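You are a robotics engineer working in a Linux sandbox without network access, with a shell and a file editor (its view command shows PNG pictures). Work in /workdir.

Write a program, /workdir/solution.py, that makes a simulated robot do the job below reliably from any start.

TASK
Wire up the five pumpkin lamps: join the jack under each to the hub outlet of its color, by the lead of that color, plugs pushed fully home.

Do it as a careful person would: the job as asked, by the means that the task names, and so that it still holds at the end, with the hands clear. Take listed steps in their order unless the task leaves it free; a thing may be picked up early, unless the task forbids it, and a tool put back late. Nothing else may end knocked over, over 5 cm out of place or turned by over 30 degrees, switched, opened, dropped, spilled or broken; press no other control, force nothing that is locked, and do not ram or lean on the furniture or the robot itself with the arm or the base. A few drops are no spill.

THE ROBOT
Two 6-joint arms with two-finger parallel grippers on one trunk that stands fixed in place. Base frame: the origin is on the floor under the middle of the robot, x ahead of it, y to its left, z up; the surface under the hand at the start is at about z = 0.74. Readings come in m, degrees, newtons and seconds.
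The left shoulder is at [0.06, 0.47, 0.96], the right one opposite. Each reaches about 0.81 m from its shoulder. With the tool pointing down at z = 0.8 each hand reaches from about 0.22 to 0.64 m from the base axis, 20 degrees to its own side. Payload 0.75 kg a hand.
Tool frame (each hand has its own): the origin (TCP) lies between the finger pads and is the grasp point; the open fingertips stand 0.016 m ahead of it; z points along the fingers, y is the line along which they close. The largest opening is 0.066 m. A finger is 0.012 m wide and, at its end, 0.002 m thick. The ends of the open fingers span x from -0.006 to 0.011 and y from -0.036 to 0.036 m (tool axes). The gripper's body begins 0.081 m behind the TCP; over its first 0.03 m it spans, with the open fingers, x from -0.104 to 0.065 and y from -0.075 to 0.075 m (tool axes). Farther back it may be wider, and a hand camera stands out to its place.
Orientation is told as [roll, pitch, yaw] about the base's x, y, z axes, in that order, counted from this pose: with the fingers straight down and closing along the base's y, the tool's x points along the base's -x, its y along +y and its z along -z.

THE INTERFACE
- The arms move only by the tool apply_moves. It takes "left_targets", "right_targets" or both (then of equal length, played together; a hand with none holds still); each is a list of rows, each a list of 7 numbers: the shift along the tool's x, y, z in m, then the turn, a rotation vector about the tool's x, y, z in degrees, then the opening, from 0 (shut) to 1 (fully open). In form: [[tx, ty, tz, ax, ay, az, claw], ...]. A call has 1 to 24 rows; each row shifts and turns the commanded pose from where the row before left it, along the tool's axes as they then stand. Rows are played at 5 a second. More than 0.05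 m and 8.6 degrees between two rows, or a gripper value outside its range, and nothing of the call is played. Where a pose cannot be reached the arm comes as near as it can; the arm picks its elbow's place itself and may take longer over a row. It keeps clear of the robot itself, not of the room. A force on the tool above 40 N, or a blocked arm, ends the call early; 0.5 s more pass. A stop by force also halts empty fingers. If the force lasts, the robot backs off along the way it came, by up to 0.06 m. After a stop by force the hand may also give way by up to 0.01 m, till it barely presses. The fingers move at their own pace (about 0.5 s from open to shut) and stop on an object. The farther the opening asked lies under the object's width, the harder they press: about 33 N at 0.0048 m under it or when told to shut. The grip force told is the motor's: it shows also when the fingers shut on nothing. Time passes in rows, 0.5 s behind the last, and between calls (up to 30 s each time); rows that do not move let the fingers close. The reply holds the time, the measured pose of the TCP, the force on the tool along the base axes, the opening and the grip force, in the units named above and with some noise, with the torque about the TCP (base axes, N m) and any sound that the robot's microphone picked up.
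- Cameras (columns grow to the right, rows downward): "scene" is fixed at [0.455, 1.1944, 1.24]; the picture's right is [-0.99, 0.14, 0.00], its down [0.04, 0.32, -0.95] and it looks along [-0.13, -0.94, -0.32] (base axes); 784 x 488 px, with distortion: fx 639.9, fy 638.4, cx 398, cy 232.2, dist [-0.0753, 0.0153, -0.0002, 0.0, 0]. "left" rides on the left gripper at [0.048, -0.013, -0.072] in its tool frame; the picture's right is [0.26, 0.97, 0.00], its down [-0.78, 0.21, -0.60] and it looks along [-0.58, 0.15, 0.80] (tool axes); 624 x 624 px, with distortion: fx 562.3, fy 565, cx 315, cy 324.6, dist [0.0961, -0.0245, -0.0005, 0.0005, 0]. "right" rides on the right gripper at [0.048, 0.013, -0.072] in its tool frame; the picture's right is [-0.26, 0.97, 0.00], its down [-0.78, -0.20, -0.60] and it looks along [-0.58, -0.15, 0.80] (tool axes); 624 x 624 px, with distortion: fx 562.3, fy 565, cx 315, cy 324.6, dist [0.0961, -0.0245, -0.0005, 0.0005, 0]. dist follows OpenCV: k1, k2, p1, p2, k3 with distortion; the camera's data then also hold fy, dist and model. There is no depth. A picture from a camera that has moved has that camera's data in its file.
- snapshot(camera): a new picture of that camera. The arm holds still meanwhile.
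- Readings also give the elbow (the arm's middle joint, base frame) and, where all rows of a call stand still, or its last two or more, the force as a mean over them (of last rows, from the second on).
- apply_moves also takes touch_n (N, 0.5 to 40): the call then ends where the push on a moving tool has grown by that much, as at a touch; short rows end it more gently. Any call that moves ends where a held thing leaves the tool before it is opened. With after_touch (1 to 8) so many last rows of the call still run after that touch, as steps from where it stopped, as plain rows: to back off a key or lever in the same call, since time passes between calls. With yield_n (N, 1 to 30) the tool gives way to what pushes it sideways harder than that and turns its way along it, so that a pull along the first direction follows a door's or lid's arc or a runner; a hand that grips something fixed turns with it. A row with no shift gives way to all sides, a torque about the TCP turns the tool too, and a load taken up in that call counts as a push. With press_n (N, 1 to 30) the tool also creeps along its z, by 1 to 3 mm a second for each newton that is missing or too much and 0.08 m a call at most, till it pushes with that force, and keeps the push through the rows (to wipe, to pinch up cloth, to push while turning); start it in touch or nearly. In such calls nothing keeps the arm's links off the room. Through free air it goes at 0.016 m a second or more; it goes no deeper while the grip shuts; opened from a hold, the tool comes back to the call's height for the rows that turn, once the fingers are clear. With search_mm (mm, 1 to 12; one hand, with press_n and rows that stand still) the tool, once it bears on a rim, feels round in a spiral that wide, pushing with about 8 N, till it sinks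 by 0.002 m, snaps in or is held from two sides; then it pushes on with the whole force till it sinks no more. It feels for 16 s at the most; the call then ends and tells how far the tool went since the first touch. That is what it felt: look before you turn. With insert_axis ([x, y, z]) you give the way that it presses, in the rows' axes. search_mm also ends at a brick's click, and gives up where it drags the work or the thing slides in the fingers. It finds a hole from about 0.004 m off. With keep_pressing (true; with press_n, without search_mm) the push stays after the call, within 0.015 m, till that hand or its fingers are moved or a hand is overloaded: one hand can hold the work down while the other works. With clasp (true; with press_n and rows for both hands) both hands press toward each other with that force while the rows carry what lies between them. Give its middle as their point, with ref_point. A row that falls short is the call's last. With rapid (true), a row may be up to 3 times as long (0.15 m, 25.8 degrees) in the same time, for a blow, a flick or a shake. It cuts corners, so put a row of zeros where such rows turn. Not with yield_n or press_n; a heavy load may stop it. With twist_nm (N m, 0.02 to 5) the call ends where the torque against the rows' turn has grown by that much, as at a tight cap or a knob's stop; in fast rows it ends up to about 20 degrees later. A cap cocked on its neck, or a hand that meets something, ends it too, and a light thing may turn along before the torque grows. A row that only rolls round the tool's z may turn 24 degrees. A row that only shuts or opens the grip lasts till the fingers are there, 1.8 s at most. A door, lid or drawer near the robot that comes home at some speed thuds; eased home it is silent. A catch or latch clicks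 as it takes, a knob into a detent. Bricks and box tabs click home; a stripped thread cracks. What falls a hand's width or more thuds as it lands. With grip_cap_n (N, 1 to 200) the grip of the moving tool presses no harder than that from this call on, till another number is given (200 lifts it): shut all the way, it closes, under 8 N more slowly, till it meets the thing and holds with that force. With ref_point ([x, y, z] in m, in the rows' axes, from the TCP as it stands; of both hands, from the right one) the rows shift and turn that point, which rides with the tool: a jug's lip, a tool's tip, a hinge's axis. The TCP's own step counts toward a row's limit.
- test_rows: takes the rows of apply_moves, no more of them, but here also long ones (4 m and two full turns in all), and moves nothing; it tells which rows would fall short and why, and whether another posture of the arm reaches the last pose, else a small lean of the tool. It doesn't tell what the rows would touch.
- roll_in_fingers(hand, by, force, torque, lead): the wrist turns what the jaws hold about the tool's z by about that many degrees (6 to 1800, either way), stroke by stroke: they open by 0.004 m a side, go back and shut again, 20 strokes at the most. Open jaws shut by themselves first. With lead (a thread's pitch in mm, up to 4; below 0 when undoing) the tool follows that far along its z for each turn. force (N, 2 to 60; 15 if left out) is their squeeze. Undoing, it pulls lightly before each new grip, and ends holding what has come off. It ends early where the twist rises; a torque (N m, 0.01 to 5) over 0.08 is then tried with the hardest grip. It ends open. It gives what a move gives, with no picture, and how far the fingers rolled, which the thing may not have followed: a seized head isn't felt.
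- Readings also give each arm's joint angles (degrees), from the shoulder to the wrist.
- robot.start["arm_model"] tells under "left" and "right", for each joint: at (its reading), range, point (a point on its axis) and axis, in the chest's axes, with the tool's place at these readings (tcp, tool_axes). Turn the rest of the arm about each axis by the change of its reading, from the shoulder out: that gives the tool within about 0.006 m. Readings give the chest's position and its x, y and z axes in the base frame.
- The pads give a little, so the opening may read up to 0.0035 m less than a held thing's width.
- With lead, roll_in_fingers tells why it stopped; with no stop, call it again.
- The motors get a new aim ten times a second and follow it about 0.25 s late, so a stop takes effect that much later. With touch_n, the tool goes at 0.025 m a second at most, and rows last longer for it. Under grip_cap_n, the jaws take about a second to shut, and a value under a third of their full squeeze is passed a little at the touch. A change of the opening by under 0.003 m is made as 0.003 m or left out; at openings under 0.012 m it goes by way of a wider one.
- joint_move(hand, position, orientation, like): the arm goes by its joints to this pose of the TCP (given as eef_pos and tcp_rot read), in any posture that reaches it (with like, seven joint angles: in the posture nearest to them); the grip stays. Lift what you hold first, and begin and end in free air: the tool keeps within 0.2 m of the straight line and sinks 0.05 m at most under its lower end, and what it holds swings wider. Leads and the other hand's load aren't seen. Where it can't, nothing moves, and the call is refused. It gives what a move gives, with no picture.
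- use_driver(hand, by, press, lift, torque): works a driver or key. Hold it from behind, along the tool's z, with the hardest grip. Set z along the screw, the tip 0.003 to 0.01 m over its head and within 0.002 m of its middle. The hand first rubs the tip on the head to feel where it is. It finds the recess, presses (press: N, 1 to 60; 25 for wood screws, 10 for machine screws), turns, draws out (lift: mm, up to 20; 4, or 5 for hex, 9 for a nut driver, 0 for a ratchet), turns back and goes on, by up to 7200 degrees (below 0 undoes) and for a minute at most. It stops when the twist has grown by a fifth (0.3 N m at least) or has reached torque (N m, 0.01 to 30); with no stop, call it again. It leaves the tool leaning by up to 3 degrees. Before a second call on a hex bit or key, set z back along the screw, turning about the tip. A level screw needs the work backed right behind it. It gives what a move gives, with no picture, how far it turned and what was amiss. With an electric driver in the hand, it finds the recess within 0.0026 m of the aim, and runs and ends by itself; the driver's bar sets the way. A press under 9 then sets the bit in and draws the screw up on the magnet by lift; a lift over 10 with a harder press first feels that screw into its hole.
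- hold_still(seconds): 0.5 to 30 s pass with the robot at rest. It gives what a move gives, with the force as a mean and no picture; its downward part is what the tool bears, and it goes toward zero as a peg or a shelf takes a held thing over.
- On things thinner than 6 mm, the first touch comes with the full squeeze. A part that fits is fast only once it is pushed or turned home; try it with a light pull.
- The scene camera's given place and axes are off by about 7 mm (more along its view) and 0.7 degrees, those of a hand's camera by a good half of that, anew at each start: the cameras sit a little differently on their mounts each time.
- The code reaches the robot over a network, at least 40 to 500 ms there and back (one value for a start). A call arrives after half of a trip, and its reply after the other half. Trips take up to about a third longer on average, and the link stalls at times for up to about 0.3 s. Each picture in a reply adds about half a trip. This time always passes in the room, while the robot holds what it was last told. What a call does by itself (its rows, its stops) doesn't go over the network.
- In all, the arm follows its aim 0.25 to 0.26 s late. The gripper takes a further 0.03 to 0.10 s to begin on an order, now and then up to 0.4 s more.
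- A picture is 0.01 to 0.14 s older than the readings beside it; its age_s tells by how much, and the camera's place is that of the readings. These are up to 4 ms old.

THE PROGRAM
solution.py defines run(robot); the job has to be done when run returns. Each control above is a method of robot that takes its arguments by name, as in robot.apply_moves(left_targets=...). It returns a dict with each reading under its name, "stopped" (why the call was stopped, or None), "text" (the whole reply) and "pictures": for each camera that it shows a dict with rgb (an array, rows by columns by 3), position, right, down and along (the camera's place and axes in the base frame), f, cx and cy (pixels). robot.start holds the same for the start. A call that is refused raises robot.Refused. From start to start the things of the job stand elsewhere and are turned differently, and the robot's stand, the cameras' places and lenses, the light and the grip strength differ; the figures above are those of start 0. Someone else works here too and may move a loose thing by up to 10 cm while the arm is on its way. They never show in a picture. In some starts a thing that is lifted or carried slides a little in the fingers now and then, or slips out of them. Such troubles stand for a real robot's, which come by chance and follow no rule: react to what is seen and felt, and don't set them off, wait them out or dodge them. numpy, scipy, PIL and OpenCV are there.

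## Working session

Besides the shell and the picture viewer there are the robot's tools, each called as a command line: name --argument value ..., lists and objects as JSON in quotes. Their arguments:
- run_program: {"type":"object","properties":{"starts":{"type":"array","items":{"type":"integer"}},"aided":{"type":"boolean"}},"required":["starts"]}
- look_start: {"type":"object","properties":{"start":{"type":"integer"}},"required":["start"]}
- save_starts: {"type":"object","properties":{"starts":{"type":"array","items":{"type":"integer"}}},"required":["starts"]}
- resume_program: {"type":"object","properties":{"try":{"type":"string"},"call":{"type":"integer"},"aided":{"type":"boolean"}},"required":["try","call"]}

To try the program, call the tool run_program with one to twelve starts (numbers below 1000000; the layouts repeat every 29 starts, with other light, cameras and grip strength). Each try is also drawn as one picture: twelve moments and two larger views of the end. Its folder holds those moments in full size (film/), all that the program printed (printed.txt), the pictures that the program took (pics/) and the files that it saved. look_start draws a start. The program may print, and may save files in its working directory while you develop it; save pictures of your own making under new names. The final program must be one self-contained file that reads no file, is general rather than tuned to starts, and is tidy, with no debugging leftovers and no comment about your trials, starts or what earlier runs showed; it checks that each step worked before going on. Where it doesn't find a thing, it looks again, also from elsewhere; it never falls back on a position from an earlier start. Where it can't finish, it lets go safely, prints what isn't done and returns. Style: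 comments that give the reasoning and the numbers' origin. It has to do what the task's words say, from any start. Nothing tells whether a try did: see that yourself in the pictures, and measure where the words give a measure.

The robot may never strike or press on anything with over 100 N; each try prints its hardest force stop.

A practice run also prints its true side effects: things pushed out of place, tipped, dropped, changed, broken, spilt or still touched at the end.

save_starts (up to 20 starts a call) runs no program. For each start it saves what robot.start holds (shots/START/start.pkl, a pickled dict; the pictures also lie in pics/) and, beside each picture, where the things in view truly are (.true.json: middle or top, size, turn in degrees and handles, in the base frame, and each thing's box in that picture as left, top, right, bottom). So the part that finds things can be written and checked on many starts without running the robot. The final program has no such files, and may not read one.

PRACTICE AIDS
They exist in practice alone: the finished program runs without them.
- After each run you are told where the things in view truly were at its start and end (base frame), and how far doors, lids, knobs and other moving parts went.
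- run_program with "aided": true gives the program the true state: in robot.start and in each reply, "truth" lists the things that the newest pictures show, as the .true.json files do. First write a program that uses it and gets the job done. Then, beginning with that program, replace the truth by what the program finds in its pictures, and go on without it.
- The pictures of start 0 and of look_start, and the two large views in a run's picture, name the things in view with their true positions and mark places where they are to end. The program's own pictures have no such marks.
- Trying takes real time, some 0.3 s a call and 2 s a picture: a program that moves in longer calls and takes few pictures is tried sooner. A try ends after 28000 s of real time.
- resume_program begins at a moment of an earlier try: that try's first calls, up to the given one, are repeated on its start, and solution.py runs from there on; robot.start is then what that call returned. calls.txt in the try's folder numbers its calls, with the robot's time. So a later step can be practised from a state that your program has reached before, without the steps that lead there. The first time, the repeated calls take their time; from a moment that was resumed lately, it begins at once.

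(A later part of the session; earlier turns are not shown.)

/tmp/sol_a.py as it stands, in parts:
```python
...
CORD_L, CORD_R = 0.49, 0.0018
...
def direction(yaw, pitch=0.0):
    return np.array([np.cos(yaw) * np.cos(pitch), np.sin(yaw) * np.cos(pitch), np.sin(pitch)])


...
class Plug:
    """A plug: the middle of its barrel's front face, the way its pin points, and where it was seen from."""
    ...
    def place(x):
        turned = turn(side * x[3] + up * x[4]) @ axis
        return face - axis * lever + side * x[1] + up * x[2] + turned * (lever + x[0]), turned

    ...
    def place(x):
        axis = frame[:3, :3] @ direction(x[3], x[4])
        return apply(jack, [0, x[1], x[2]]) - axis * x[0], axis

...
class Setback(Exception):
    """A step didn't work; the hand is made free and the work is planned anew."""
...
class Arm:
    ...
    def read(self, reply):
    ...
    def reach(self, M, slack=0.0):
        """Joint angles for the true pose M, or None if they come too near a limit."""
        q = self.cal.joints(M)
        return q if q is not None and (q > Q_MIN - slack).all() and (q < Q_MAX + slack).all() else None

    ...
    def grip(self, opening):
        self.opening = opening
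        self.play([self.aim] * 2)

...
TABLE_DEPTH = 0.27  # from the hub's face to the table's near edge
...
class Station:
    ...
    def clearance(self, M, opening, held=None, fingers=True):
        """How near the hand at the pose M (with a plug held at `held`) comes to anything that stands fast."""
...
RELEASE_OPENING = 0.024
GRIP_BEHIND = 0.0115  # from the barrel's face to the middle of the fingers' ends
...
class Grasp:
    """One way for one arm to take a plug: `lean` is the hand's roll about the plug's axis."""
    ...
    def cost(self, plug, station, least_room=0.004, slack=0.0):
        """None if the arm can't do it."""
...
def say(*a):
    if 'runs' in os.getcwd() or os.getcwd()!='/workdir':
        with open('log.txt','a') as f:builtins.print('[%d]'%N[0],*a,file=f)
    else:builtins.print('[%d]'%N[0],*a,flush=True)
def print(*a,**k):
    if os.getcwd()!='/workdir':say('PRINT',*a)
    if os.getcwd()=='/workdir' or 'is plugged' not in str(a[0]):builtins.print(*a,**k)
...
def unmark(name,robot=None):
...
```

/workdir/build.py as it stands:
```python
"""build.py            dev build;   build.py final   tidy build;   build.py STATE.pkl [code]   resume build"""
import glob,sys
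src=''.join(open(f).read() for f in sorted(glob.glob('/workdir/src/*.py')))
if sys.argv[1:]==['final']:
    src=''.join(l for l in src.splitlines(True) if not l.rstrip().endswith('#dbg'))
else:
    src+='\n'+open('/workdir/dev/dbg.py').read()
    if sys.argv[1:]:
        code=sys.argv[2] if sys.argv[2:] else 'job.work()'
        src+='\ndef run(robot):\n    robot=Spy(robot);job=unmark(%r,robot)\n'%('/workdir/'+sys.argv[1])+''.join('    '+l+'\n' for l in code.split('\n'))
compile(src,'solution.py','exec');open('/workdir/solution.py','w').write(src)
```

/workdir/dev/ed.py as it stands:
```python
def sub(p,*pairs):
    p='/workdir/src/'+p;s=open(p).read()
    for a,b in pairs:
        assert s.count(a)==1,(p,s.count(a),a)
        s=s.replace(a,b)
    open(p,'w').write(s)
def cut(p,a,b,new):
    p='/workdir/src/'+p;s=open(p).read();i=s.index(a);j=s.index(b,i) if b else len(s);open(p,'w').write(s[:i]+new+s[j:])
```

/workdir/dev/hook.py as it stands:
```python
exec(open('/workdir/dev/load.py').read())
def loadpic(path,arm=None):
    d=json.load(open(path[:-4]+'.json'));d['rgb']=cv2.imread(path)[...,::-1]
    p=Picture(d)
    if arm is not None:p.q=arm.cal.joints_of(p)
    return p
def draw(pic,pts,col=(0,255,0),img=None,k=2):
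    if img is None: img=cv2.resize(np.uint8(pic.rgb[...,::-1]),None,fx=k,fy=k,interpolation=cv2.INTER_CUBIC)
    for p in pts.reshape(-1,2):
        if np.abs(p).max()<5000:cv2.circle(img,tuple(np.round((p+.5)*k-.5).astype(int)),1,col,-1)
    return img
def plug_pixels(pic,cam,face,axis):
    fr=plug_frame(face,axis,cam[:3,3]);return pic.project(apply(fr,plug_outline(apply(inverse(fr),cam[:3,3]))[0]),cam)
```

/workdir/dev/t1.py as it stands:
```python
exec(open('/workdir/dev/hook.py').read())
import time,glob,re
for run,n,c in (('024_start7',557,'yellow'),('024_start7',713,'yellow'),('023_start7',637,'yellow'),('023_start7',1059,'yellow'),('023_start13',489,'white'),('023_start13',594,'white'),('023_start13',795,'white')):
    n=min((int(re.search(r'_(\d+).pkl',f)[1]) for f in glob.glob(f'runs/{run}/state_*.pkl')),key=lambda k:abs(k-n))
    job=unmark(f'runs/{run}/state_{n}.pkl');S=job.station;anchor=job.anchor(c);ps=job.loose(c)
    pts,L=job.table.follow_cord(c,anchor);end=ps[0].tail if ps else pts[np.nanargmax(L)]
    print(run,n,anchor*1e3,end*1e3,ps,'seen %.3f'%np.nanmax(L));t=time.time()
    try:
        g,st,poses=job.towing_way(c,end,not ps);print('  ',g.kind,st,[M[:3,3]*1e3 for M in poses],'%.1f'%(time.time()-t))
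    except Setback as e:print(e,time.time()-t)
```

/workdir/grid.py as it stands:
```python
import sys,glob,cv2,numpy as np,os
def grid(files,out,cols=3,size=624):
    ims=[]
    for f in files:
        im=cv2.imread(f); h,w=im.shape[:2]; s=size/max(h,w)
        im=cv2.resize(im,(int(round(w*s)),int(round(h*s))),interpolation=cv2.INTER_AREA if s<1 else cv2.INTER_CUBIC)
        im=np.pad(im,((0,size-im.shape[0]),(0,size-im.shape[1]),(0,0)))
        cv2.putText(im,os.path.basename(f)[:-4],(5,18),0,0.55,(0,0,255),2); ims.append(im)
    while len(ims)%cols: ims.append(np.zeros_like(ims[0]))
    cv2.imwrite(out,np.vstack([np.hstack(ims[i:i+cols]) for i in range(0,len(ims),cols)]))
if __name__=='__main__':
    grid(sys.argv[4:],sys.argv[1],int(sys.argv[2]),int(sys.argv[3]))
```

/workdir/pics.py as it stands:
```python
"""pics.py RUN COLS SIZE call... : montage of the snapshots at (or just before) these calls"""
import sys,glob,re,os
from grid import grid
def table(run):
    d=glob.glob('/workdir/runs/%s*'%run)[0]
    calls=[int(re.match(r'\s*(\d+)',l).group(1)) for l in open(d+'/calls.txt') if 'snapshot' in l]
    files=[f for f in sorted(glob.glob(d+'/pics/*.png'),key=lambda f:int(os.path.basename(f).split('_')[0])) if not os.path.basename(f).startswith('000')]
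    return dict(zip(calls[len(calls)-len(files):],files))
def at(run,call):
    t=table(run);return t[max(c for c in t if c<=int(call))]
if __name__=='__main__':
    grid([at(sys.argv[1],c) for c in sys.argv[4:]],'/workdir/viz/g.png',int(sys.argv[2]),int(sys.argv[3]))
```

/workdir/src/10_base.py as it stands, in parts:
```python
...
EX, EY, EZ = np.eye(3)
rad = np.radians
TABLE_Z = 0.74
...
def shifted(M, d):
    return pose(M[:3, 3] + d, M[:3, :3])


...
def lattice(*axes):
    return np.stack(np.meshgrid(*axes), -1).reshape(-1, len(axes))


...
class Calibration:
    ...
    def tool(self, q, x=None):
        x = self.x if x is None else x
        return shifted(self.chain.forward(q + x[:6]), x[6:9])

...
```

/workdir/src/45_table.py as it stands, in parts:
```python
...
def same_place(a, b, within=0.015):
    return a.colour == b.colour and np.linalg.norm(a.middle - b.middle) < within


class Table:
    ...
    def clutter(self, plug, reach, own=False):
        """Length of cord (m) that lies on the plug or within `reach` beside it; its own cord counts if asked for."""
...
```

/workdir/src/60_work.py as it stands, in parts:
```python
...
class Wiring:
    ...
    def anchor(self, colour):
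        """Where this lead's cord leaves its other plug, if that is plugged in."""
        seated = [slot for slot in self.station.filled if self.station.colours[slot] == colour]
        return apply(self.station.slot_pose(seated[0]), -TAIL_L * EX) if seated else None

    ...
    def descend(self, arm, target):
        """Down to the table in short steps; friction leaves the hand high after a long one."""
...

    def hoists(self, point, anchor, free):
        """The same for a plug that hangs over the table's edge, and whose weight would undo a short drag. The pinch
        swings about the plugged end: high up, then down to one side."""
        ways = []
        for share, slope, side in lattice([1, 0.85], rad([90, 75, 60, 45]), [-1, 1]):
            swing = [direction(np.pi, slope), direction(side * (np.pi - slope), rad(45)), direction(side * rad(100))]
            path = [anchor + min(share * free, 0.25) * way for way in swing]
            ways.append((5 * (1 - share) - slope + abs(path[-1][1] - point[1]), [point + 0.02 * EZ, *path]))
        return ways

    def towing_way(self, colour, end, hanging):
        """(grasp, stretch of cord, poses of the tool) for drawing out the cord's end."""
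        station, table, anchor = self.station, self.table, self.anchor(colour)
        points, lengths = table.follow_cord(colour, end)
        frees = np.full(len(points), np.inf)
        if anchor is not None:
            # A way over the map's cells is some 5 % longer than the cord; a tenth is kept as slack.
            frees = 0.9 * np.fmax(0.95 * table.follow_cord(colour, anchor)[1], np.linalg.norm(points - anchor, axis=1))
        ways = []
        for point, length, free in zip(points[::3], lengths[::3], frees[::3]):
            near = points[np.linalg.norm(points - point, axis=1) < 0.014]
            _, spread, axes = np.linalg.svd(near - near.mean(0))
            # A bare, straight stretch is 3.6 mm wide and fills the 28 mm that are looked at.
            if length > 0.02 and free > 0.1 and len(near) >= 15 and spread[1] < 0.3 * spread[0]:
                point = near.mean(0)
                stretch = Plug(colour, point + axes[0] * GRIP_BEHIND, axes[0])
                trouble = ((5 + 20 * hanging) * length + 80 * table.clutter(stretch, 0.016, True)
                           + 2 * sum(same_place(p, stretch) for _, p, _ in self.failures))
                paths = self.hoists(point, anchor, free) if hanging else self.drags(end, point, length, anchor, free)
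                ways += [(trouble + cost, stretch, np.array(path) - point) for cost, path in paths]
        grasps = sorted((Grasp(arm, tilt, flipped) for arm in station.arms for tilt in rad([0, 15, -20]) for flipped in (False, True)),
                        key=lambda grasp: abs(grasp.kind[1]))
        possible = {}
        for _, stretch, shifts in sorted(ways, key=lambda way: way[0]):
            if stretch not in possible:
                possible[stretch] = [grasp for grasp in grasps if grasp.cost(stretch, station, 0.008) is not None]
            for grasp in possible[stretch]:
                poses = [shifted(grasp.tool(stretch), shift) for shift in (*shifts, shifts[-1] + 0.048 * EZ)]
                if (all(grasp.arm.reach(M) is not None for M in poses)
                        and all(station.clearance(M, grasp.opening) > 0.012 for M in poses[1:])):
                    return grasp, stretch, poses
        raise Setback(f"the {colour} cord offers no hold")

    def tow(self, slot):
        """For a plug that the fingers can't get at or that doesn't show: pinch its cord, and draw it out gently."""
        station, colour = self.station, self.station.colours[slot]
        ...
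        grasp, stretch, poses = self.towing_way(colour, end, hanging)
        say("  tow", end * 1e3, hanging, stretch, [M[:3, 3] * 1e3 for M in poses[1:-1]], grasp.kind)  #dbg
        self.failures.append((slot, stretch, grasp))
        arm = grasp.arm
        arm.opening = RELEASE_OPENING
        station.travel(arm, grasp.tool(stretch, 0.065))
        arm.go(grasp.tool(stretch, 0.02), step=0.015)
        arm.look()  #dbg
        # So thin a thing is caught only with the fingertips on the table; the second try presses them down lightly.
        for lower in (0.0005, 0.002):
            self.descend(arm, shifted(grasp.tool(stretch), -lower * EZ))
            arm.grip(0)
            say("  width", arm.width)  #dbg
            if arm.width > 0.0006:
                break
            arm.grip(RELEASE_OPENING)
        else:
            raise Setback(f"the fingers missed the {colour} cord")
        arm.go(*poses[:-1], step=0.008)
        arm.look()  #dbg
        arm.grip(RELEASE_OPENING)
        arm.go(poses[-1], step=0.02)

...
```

View /workdir/viz/g.png

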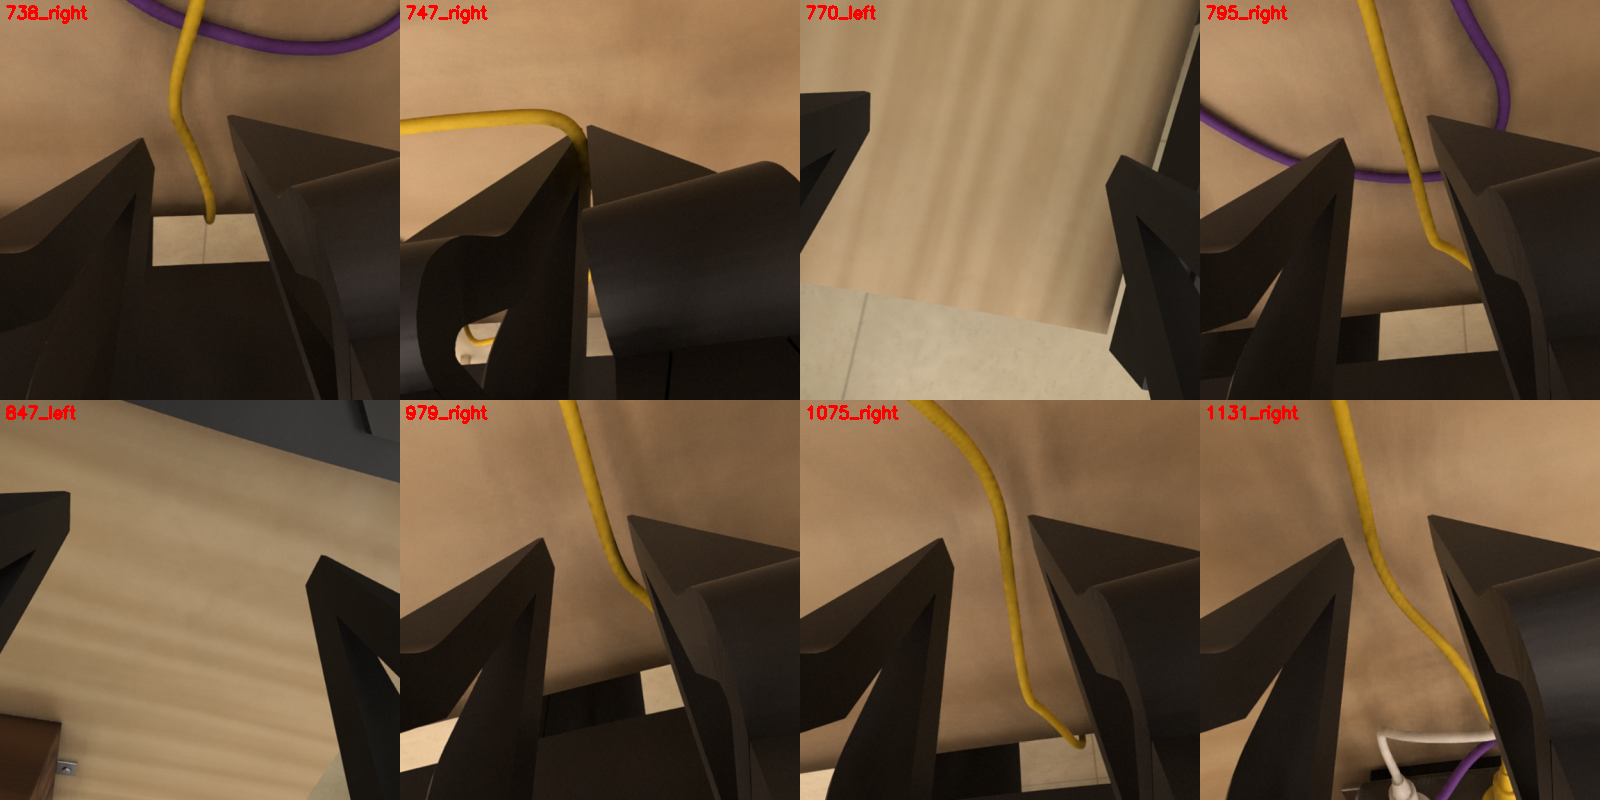

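```bash
cd /workdir && python3 - <<'E'
import sys;sys.path.insert(0,'dev')
from ed import *
sub('60_work.py',("lattice([1, 0.85], rad([90, 75, 60, 45]), [-1, 1])","lattice([1, 0.85], rad([120, 105, 90, 75, 60]), [-1, 1])"),
("            swing = [direction(np.pi, slope), direction(side * (np.pi - slope), rad(45)), direction(side * rad(100))]",
 "            swing = [direction(np.pi, slope), direction(side * (np.pi - slope), rad(45)), direction(side * rad(95))]"),
("for tilt in rad([0, 15, -20]) for flipped in (False, True)),","for tilt in rad([0, 15, -20, 35]) for flipped in (False, True)),"),
('''        # So thin a thing is caught only with the fingertips on the table; the second try presses them down lightly.
        for lower in (0.0005, 0.002):
            self.descend(arm, shifted(grasp.tool(stretch), -lower * EZ))
            arm.grip(0)
            say("  width", arm.width)  #dbg
            if arm.width > 0.0006:
                break
            arm.grip(RELEASE_OPENING)
        else:
            raise Setback(f"the fingers missed the {colour} cord")
''','''        # So thin a thing is caught only with the fingertips on the table; a second try presses them down lightly.
        # A raised cord is held between the fingers' sloping faces and shows no width; the next look will tell.
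        for lower in (0.0005, 0.002):
            self.descend(arm, shifted(grasp.tool(stretch), -lower * EZ))
            arm.grip(0)
            say("  width", arm.width)  #dbg
            if arm.width > 0.0006 or lower > 0.001:
                break
            arm.grip(RELEASE_OPENING)
'''))
E
python3 build.py; python3 dev/t1.py | sed 's/array//g'; python3 build.py runs/023_start7/state_637.pkl "job.setbacks=np.zeros(10);job.failures=[];job.table.disturbed()
job.work()
job.finish()"
```

```text
024_start7 557 [ 400.5 -102.1  770. ] [192.3 265.  745.9] [y(188.5,300.8,746.1,96,0|0.85)] seen 0.529
   ('right', np.float64(0.2617993877991494), True) y(234.5,-8.3,741.8,-18,-0|1.00) [([224.4,  -5. , 816.3]), ([ 377.8, -260.3,  816.3]), ([ 377.8, -260.3,  864.3])] 3.1
024_start7 713 [ 400.5 -102.1  770. ] [192.2 265.  745.9] [y(188.2,300.8,746.1,96,0|0.88)] seen 0.498
   ('right', np.float64(0.2617993877991494), True) y(228.6,-5.8,741.8,-18,-0|1.00) [([218.5,  -2.5, 816.3]), ([ 377.8, -240.3,  816.3]), ([ 377.8, -240.3,  864.3])] 2.9
023_start7 637 [ 400.7 -101.8  770. ] [ 172.  -112.   741.8] [] seen 0.237
   ('right', np.float64(0.2617993877991494), True) y(227.4,-106.6,741.8,7,-0|1.00) [([ 216.8, -107.8,  778.1]), ([ 401.5, -101.7,  954.5]), ([ 401.5, -220.7,  905.2]), ([ 386.9, -269.3,  786.3]), ([ 386.9, -269.3,  834.3])] 0.2
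023_start7 1059 [ 400.7 -101.8  770. ] [172.  -76.  741.8] [] seen 0.265
   ('right', np.float64(0.2617993877991494), True) y(212.0,-72.9,741.8,1,0|1.00) [([201.3, -73. , 778.1]), ([ 401.5, -101.8,  988.2]), ([ 401.5, -244.6,  929.1]), ([ 383.9, -302.9,  786.3]), ([ 383.9, -302.9,  834.3])] 0.5
023_start13 489 [ 454.6 -197.2  770. ] [ 226.  -194.   741.8] [] seen 0.258
   ('right', np.float64(0.2617993877991494), False) w(355.1,-166.5,741.8,9,0|1.00) [([ 342.9, -168.5,  778.1]), ([ 508.8, -197.4,  881.6]), ([ 492.7, -264.8,  864.1]), ([ 444.1, -307. ,  786.3]), ([ 444.1, -307. ,  834.3])] 1.0
023_start13 594 [ 454.6 -197.2  770. ] [ 226.  -174.   741.8] [] seen 0.302
   ('right', np.float64(0.2617993877991494), False) w(295.0,-171.4,741.8,14,-0|1.00) [([ 283. , -174.3,  778.1]), ([ 507. , -197.4,  985. ]), ([ 491.4, -337.9,  931.7]), ([ 435.8, -402.3,  786.3]), ([ 435.8, -402.3,  834.3])] 1.7
023_start13 795 [ 454.6 -197.2  770. ] [ 226.  -174.   741.8] [] seen 0.275
   ('right', np.float64(0.2617993877991494), False) w(293.7,-166.6,741.8,17,-0|1.00) [([ 281.9, -170.3,  778.1]), ([ 545.5, -197.5,  945.2]), ([518.6, -85.1, 916. ]), ([437.8, -14.7, 786.3]), ([437.8, -14.7, 834.3])] 0.8
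```

```bash
cd /workdir && python3 - <<'E'
import sys;sys.path.insert(0,'dev')
from ed import *
cut('60_work.py','    def hoists','    def towing_way','''    def hoists(self, point, anchor, free):
        """The same for a plug that hangs over the table's edge, and whose weight would undo a short drag. The pinch
        swings about the plugged end: up and as far from the edge as it can, then down to one side."""
        edge, ways = np.array([self.station.place[0] - TABLE_DEPTH, anchor[1], TABLE_Z]), []
        for share, slope, side in lattice([1, 0.85], rad(np.arange(60, 121, 7.5)), [-1, 1]):
            swing = [direction(np.pi, slope), direction(side * (np.pi - slope), rad(45)), direction(side * rad(95))]
            path = [anchor + min(share * free, 0.25) * way for way in swing]
            drawn = np.linalg.norm(path[0] - edge) + free - CORD_L
            ways.append((abs(path[-1][1] - point[1]) - 40 * min(drawn, 0.08), [point + 0.02 * EZ, *path]))
        return ways

''')
sub('60_work.py',('''                trouble = ((5 + 20 * hanging) * length + 80 * table.clutter(stretch, 0.016, True)
                           + 2 * sum(same_place(p, stretch) for _, p, _ in self.failures))''','''                trouble = (5 * length + 80 * table.clutter(stretch, 0.016, True)
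                           + 2 * sum(same_place(p, stretch) for _, p, _ in self.failures))'''))
E
python3 build.py; python3 dev/t1.py | sed 's/array//g' | tail -10; cat > dev/t4.py <<'E'
exec(open('/workdir/dev/hook.py').read())
job=unmark('runs/023_start7/state_637.pkl');S=job.station
for x in (0.19,0.2,0.21,0.22):
    st=Plug('yellow',np.array([x+GRIP_BEHIND,-0.11,TABLE_Z+CORD_R]),EX)
    for a in S.arms[1:]:
      for t in (0,15,-20,35,-35):
        for f in (False,True):
            g=Grasp(a,rad(t),f)
            if g.cost(st,S,0.008) is not None:
                print(x,t,f,[(s,a.reach(M) is not None,round(S.clearance(M,0)*1e3),round(S.clearance(M,.03)*1e3)) for s in (90,98,105,112,120) for M in [shifted(g.tool(st),job.anchor('yellow')+0.18*direction(np.pi,rad(s))-[x,-.11,.742])]])
E
python3 dev/t4.py
```

```text
023_start7 637 [ 400.7 -101.8  770. ] [ 172.  -112.   741.8] [] seen 0.237
   ('right', np.float64(0.2617993877991494), True) y(227.4,-106.6,741.8,7,-0|1.00) [([ 216.8, -107.8,  778.1]), ([ 401.5, -101.7,  954.5]), ([ 401.5, -220.7,  905.2]), ([ 386.9, -269.3,  786.3]), ([ 386.9, -269.3,  834.3])] 0.5
023_start7 1059 [ 400.7 -101.8  770. ] [172.  -76.  741.8] [] seen 0.265
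   ('right', np.float64(0.2617993877991494), True) y(212.0,-72.9,741.8,1,0|1.00) [([201.3, -73. , 778.1]), ([ 401.5, -101.8,  988.2]), ([ 401.5, -244.6,  929.1]), ([ 383.9, -302.9,  786.3]), ([ 383.9, -302.9,  834.3])] 0.6
023_start13 489 [ 454.6 -197.2  770. ] [ 226.  -194.   741.8] [] seen 0.258
   ('right', np.float64(0.2617993877991494), False) w(355.1,-166.5,741.8,9,0|1.00) [([ 342.9, -168.5,  778.1]), ([ 508.8, -197.4,  881.6]), ([ 492.7, -264.8,  864.1]), ([ 444.1, -307. ,  786.3]), ([ 444.1, -307. ,  834.3])] 1.7
023_start13 594 [ 454.6 -197.2  770. ] [ 226.  -174.   741.8] [] seen 0.302
   ('right', np.float64(0.2617993877991494), False) w(295.0,-171.4,741.8,14,-0|1.00) [([ 283. , -174.3,  778.1]), ([ 507. , -197.4,  985. ]), ([ 491.4, -337.9,  931.7]), ([ 435.8, -402.3,  786.3]), ([ 435.8, -402.3,  834.3])] 1.7
023_start13 795 [ 454.6 -197.2  770. ] [ 226.  -174.   741.8] [] seen 0.275
   ('right', np.float64(0.2617993877991494), False) w(293.7,-166.6,741.8,17,-0|1.00) [([ 281.9, -170.3,  778.1]), ([ 545.5, -197.5,  945.2]), ([518.6, -85.1, 916. ]), ([437.8, -14.7, 786.3]), ([437.8, -14.7, 834.3])] 0.9
0.19 35 True [(90, False, 46, 46), (98, False, 26, 26), (105, False, 10, 10), (112, False, 3, 3), (120, False, 1, 1)]
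0.19 -35 False [(90, False, 9, 9), (98, False, 13, 13), (105, False, 21, 21), (112, False, 16, 15), (120, False, -5, -5)]
0.2 15 True [(90, True, 79, 79), (98, False, 60, 60), (105, False, 44, 44), (112, False, 34, 34), (120, False, 12, 12)]
0.2 35 True [(90, False, 46, 46), (98, False, 26, 26), (105, False, 10, 10), (112, False, 3, 3), (120, False, 1, 1)]
0.2 -35 False [(90, False, 9, 9), (98, False, 13, 13), (105, False, 21, 21), (112, False, 16, 15), (120, False, -5, -5)]
0.21 15 True [(90, True, 79, 79), (98, False, 60, 60), (105, False, 44, 44), (112, False, 34, 34), (120, False, 12, 12)]
0.21 35 True [(90, False, 46, 46), (98, False, 26, 26), (105, False, 10, 10), (112, False, 3, 3), (120, False, 1, 1)]
0.21 -35 False [(90, False, 9, 9), (98, False, 13, 13), (105, False, 21, 21), (112, False, 16, 15), (120, False, -5, -5)]
0.22 15 True [(90, True, 79, 79), (98, False, 60, 60), (105, False, 44, 44), (112, False, 34, 34), (120, False, 12, 12)]
0.22 -20 False [(90, False, 49, 49), (98, False, 47, 47), (105, False, 47, 47), (112, False, 30, 30), (120, False, 6, 6)]
0.22 35 True [(90, False, 46, 46), (98, False, 26, 26), (105, False, 10, 10), (112, False, 3, 3), (120, False, 1, 1)]
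0.22 -35 False [(90, False, 9, 9), (98, False, 13, 13), (105, False, 21, 21), (112, False, 16, 15), (120, False, -5, -5)]
```

```bash
cd /workdir && python3 - <<'E'
import sys;sys.path.insert(0,'dev')
from ed import *
cut('60_work.py','            for grasp in possible[stretch]:','        raise Setback(f"the {colour} cord offers no hold")','''            for grasp in possible[stretch]:
                # Once it has the cord, the hand may tilt another way to reach farther.
                for then in [grasp] + [g for g in grasps if g.kind[::2] == grasp.kind[::2]] * hanging:
                    poses = [shifted(grasp.tool(stretch), shifts[0]),
                             *(shifted(then.tool(stretch), shift) for shift in (*shifts[1:], shifts[-1] + 0.048 * EZ))]
                    if (all(grasp.arm.reach(M) is not None for M in poses)
                            and all(station.clearance(M, grasp.opening) > 0.012 for M in poses[1:])):
                        return grasp, stretch, poses
''')
E
python3 build.py; python3 dev/t1.py | sed 's/array//g' | tail -10; python3 build.py runs/023_start7/state_637.pkl "job.setbacks=np.zeros(10);job.failures=[];job.table.disturbed()
job.work()
job.finish()"
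```

```text
023_start7 637 [ 400.7 -101.8  770. ] [ 172.  -112.   741.8] [] seen 0.237
   ('right', np.float64(0.2617993877991494), True) y(229.2,-106.5,741.8,6,0|1.00) [([ 218.6, -107.7,  778.1]), ([ 475.2, -102.8,  928.3]), ([ 450.9, -204.6,  901.9]), ([ 377.5, -268.5,  784.2]), ([ 377.5, -268.5,  832.2])] 0.2
023_start7 1059 [ 400.7 -101.8  770. ] [172.  -76.  741.8] [] seen 0.265
   ('right', np.float64(0.6108652381980153), True) y(206.0,-72.7,741.8,3,0|1.00) [([200.9, -73. , 778.4]), ([ 480. , -102.2,  936.7]), ([ 454.2, -210. ,  908.7]), ([ 376.7, -277.5,  784.2]), ([ 376.7, -277.5,  832.2])] 0.2
023_start13 489 [ 454.6 -197.2  770. ] [ 226.  -194.   741.8] [] seen 0.258
   ('right', np.float64(0.0), False) w(274.3,-183.5,741.8,21,-0|1.00) [([ 266.7, -186.4,  776.5]), ([ 546.6, -197.5,  947. ]), ([519.4, -83.9, 917.5]), ([437.6, -12.7, 786.3]), ([437.6, -12.7, 834.3])] 0.8
023_start13 594 [ 454.6 -197.2  770. ] [ 226.  -174.   741.8] [] seen 0.302
   ('right', np.float64(0.0), False) w(273.0,-176.5,741.8,4,-0|1.00) [([ 264.9, -177. ,  776.5]), ([ 503.3, -197.3,  971.2]), ([488.8, -66.6, 921.7]), ([437. ,  -6.6, 786.3]), ([437. ,  -6.6, 834.3])] 1.2
023_start13 795 [ 454.6 -197.2  770. ] [ 226.  -174.   741.8] [] seen 0.275
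   ('right', np.float64(0.0), False) w(293.7,-166.6,741.8,17,-0|1.00) [([ 286. , -169. ,  776.5]), ([ 545.5, -197.5,  945.2]), ([518.6, -85.1, 916. ]), ([437.8, -14.7, 786.3]), ([437.8, -14.7, 834.3])] 1.0
```

resume_program --try "023_start7" --call 637

```text
start 7: the program crashed; ended at 966 s after 39 calls; force stops 0; side effects: none; picture: runs/028_start7/film.png
truly, at the start (base frame, m): orange lead middle [0.214, -0.371, 0.742]; green lead middle [0.327, 0.367, 0.742]; green lead plug middle [0.356, 0.225, 0.746], turned 32.0 degrees; green lead plug middle [0.395, 0.239, 0.746], turned -166.0 degrees; white lead middle [0.368, -0.464, 0.742]; white lead plug middle [0.422, -0.329, 0.746], turned -9.0 degrees; white lead plug middle [0.459, -0.35, 0.746], turned 144.0 degrees; purple lead middle [0.329, -0.031, 0.742]; purple lead plug middle [0.328, -0.175, 0.746], turned -175.0 degrees; purple lead plug middle [0.369, -0.169, 0.746], turned -176.0 degrees; yellow lead middle [0.209, 0.245, 0.742]; yellow lead plug middle [0.188, 0.388, 0.746], turned 176.0 degrees; yellow lead plug middle [0.23, 0.388, 0.746], turned 176.0 degrees; battery hub switch middle [0.473, -0.146, 0.802], slid to 0.012 (shut 0.0, open 0.012)
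truly, at the end (base frame, m): orange lead middle [0.278, -0.008, 0.75]; orange lead plug middle [0.372, -0.048, 0.746], turned 4.0 degrees; orange lead plug middle [0.426, -0.002, 0.769], turned -106.0 degrees; green lead middle [0.342, 0.117, 0.77]; green lead plug middle [0.486, 0.08, 0.823], turned -119.0 degrees; green lead plug middle [0.427, 0.046, 0.77], turned -92.0 degrees; white lead middle [0.345, -0.054, 0.772]; white lead plug middle [0.486, -0.05, 0.824], turned -85.0 degrees; white lead plug middle [0.426, -0.146, 0.769], turned 83.0 degrees; purple lead middle [0.333, -0.123, 0.761]; purple lead plug middle [0.486, -0.18, 0.824], turned -107.0 degrees; purple lead plug middle [0.426, -0.05, 0.77], turned 92.0 degrees; yellow lead middle [0.223, -0.116, 0.69]; yellow lead plug middle [0.426, -0.098, 0.77], turned -86.0 degrees
truly, parts that move: battery hub switch slides from 0 (shut) to 12 (open) mm: 12 at the start, 12 to 12 on the way, 12 at the end
Traceback (most recent call last):
  File "solution.py", line 2100, in run
    job.work()
    ~~~~~~~~^^
  File "solution.py", line 2016, in work
    self.step()
    ~~~~~~~~~^^
  File "solution.py", line 1989, in step
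    self.attempt(slot, way)
    ~~~~~~~~~~~~^^^^^^^^^^^
  File "solution.py", line 1968, in attempt
    self.tow(slot)
    ~~~~~~~~^^^^^^
  File "solution.py", line 1831, in tow
    grasp, stretch, poses = self.towing_way(colour, end, hanging)
                            ~~~~~~~~~~~~~~~^^^^^^^^^^^^^^^^^^^^^^
  File "solution.py", line 1813, in towing_way
    for then in [grasp] + [g for g in grasps if g.kind[::2] == grasp.kind[::2]] * hanging:
                          ~~~~~~~~~~~~~~~~~~~~~~~~~~~~~~~~~~~~~~~~~~~~~~~~~~~~~~^~~~~~~~~
TypeError: can't multiply sequence by non-int of type 'numpy.bool'
```

```bash
cd /workdir && python3 - <<'E'
import sys;sys.path.insert(0,'dev')
from ed import *
sub('60_work.py',("[g for g in grasps if g.kind[::2] == grasp.kind[::2]] * hanging:","[g for g in grasps if hanging and g.kind[::2] == grasp.kind[::2]]:"))
E
python3 build.py runs/023_start7/state_637.pkl "job.setbacks=np.zeros(10);job.failures=[];job.table.disturbed()
job.work()
job.finish()"
```

```text
(no output)
```

resume_program --try "023_start7" --call 637

```text
start 7: the program ran to its end; ended at 2011 s after 688 calls; force stops 2, the hardest at 41 N; side effects: none; picture: runs/029_start7/film.png
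truly, at the start (base frame, m): orange lead middle [0.214, -0.371, 0.742]; green lead middle [0.327, 0.367, 0.742]; green lead plug middle [0.356, 0.225, 0.746], turned 32.0 degrees; green lead plug middle [0.395, 0.239, 0.746], turned -166.0 degrees; white lead middle [0.368, -0.464, 0.742]; white lead plug middle [0.422, -0.329, 0.746], turned -9.0 degrees; white lead plug middle [0.459, -0.35, 0.746], turned 144.0 degrees; purple lead middle [0.329, -0.031, 0.742]; purple lead plug middle [0.328, -0.175, 0.746], turned -175.0 degrees; purple lead plug middle [0.369, -0.169, 0.746], turned -176.0 degrees; yellow lead middle [0.209, 0.245, 0.742]; yellow lead plug middle [0.188, 0.388, 0.746], turned 176.0 degrees; yellow lead plug middle [0.23, 0.388, 0.746], turned 176.0 degrees; battery hub switch middle [0.473, -0.146, 0.802], slid to 0.012 (shut 0.0, open 0.012)
truly, at the end (base frame, m): orange lead middle [0.324, -0.059, 0.747]; orange lead plug middle [0.343, 0.017, 0.749], turned 103.0 degrees; orange lead plug middle [0.426, -0.002, 0.769], turned -102.0 degrees; green lead middle [0.341, 0.112, 0.767]; green lead plug middle [0.486, 0.08, 0.823], turned -116.0 degrees; green lead plug middle [0.426, 0.046, 0.77], turned -93.0 degrees; white lead middle [0.381, -0.046, 0.772]; white lead plug middle [0.486, -0.05, 0.824], turned 97.0 degrees; white lead plug middle [0.426, -0.146, 0.769], turned -113.0 degrees; purple lead middle [0.352, -0.071, 0.767]; purple lead plug middle [0.485, -0.179, 0.824], turned -116.0 degrees; purple lead plug middle [0.426, -0.051, 0.77], turned 92.0 degrees; yellow lead middle [0.404, -0.195, 0.777]; yellow lead plug middle [0.486, -0.31, 0.824], turned -90.0 degrees; yellow lead plug middle [0.426, -0.098, 0.77], turned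 -89.0 degrees
truly, parts that move: battery hub switch slides from 0 (shut) to 12 (open) mm: 12 at the start, 12 to 12 on the way, 12 at the end
Setback: the plug didn't go into the orange jack.
Setback: the left arm was stopped: stopped in row 15 (left hand): the force on the tool passed its limit at 40 N (the readings are from after the stop); the commanded pose is now the measured one.
Setback: the left arm was stopped: stopped in row 8 (left hand): the force on the tool passed its limit at 41 N (the readings are from after the stop); the commanded pose is now the measured one.
The plug in the white outlet has come loose.
The plug in the purple outlet has come loose.
The plug in the white jack has come loose.
Setback: the plug didn't go into the orange jack.
Setback: the fingers missed the white plug.
Setback: the orange plug is not where it was seen.
Setback: the orange plug needs another grip.
Setback: the orange plug is not where it was seen.
Not done: the orange jack.
```

```bash
cd /workdir && grep -v "   push\|   line\|mark\|stops so far\|down\|heard: snap" runs/029_start7/log.txt | cut -c1-170 | sed 's/array//g;s/np.float64//g' | head -90; python3 pics.py 029_start7 3 500 693 699 750
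```

```text
[637]     route 0.875 0 2
[641] view [o(370.3,-64.7,746.0,-87,-0|0.78)]
[641]     route 0.875 0 1
[644] view []
[644]     route 0.875 0 1
[647] view []
[647]     route 0.875 0 1
[648]     route 0.875 0 1
[651] view [o(369.9,-64.3,746.0,-87,-0|0.77), w(257.3,6.1,746.0,147,-0|0.59)]
[651]     route 0.875 0 1
[654] view []
[654]     route 0.875 0 1
[657] view []
[657]     route 0.875 0 1
[660] view [o(370.6,-64.9,746.0,-87,-0|0.74)]
[660]     route 0.875 0 1
[663] view []
[663]     route 0.875 0 1
[666] view []
[666]     route 0.875 0 1
[667]     route 0.875 0 1
[670] view [o(370.1,-64.5,746.1,-88,0|0.71), w(337.7,-27.4,683.3,-29,-28|0.51)]
[670]     route 0.875 0 1
[673] view []
[673]     route 0.875 0 1
[676] view []
[676] == slot 5 yellow jack None
[676]   tow [ 172.  -122.   741.8] True y(211.4,-116.3,741.8,20,-0|1.00) [([ 468.8, -102.9,  957. ]), ([ 447.9, -224.8,  916.6]), ([ 381.2, -288.7,  784.7]
[676]     route 0.875 0 2
[685]   width 0.0014
[693]     route 0.875 0 2
[697] view [y(227.9,-78.1,746.0,156,-0|0.91), o(378.0,-86.2,746.0,-92,-0|0.63)]
[697] == slot 5 yellow jack (y(227.9,-78.1,746.0,156,-0|0.91), 'right', ([-0.8,  0. ,  0.6]), 'lean 0', True)
[697]     route 0.875 0 2
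[702]   seen y(228.6,-78.7,746.7,156,-1|0.99) was y(227.9,-78.1,746.0,156,-0|0.91) yellow
[706]   width 0.0108
[709]   held [-1.2  0.3  1.6] [-0.  -0.8  0.4] bite 6.4 score 0.98 w 0.0108
[709]     route 0.875 0 3
[714]   held [-2.4  0.5  1.8] [-0.  -0.4  0.5] bite 6.7 score 0.97 w 0.0111
[714]   rings [-0.7  0.2  0.3] 56 lean -15 [ 38.7  17.6 123.4 -64.1  33.2  89.2]
[732]    end [8.2 0.6 0.3] True [-12.9  -3.5   0.4]
[735] PRINT The yellow jack is plugged.
[735]     route 0.875 0 1
[738] view [o(378.2,-83.5,745.5,-92,-33|0.64)]
[738]     route 0.875 0 1
[739]     route 0.875 0 1
[742] view [o(377.6,-86.4,746.0,-92,-0|0.77), w(321.2,-45.2,746.1,147,0|0.65)]
[742] == slot 9 orange jack (o(377.6,-86.4,746.0,-92,-0|0.77), 'right', ([-1.,  0.,  0.]), 'lean 15', np.False_)
[742]     route 0.875 0 1
[743]     route 0.875 0 2
[747]   seen o(377.6,-86.9,745.6,-92,1|0.83) was o(377.6,-86.4,746.0,-92,-0|0.77) orange
[751]   width 0.0111
[752]   spot o(317.2,-120.0,746.0,-80,0|1.00) 1.1140613162908937
[752]     route 0.875 0 3
[759]     route 0.875 0 2
[762] view [o(311.2,-117.6,746.0,-84,-0|0.66), w(240.1,-59.5,746.0,170,-0|0.66)]
[762] == slot 9 orange jack (o(311.2,-117.6,746.0,-84,-0|0.66), 'left', ([-0.8,  0. ,  0.6]), 'lean 0', True)
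[762]     route 0.875 0 1
[763]     route 0.875 0 2
[767]   seen o(311.7,-115.0,745.8,-84,-1|0.65) was o(311.2,-117.6,746.0,-84,-0|0.66) None
[770]   width 0.0108
[773]   held [ 3.1 -0.   0. ] [ 0.1 12.7  0.7] bite 9.0 score 0.70 w 0.0108
[773] PRINT Setback: the plug didn't go into the orange jack.
[774]   spot o(357.2,220.0,746.0,60,0|1.00) 0.8020251091848491
[774]     route 0.875 0 3
[775]   !! ['stopped in row 15 (left hand): the force on the tool passed its limit at 40 N (the readings are from after the stop); the commanded pose is now the measured 
[775] PRINT Setback: the left arm was stopped: stopped in row 15 (left hand): the force on the tool passed its limit at 40 N (the readings are from after the stop); the c
[776]   spot o(357.2,220.0,746.0,60,0|1.00) 0.5655409789953703
[776]     route 0.875 0 3
[777]   !! ['stopped in row 8 (left hand): the force on the tool passed its limit at 41 N (the readings are from after the stop); the commanded pose is now the measured o
[777] PRINT Setback: the left arm was stopped: stopped in row 8 (left hand): the force on the tool passed its limit at 41 N (the readings are from after the stop); the co
[778]   spot o(357.2,220.0,746.0,60,0|1.00) 0.474923559861473
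[778]     route 0.875 0 2
[779]   !! ['heard: pop, pop']
[783]   bears [-6.8  5.9 11.5]
[786]     route 0.875 0 3
[789]   inspect 0 gap 2.8 score 0.47 30 [-0.4  0.2  0.1] [-5.3  6.1] True
[789] PRINT The plug in the white outlet has come loose.
[789]     route 0.875 0 3
[792]   inspect 1 gap 0.4 score 0.95 30 [-0.5  0.2 -0. ] [-2.4 -0.3] False
[792]     route 0.875 0 3
[795]   inspect 2 gap 2.5 score 0.96 31 [-0.3  0.  -0.1] [-0.8  0.3] False
[795]     route 0.875 0 3
[798]   inspect 2 gap 2.5 score 0.97 30 [-0.6  0.2  0.4] [-0.9  0.4] False
[798] PRINT The plug in the purple outlet has come loose.
[798]     route 0.875 0 2
[799]     route 0.875 0 2
[805]   width 0.0108
[821]    end [13.7 -0.4 -0.1] False [-30.2 -17.9  10.9]
[824]     route 0.875 0 3
```

```bash
cd /workdir && python3 build.py && cp -r src src_030
```

```text
(no output)
```

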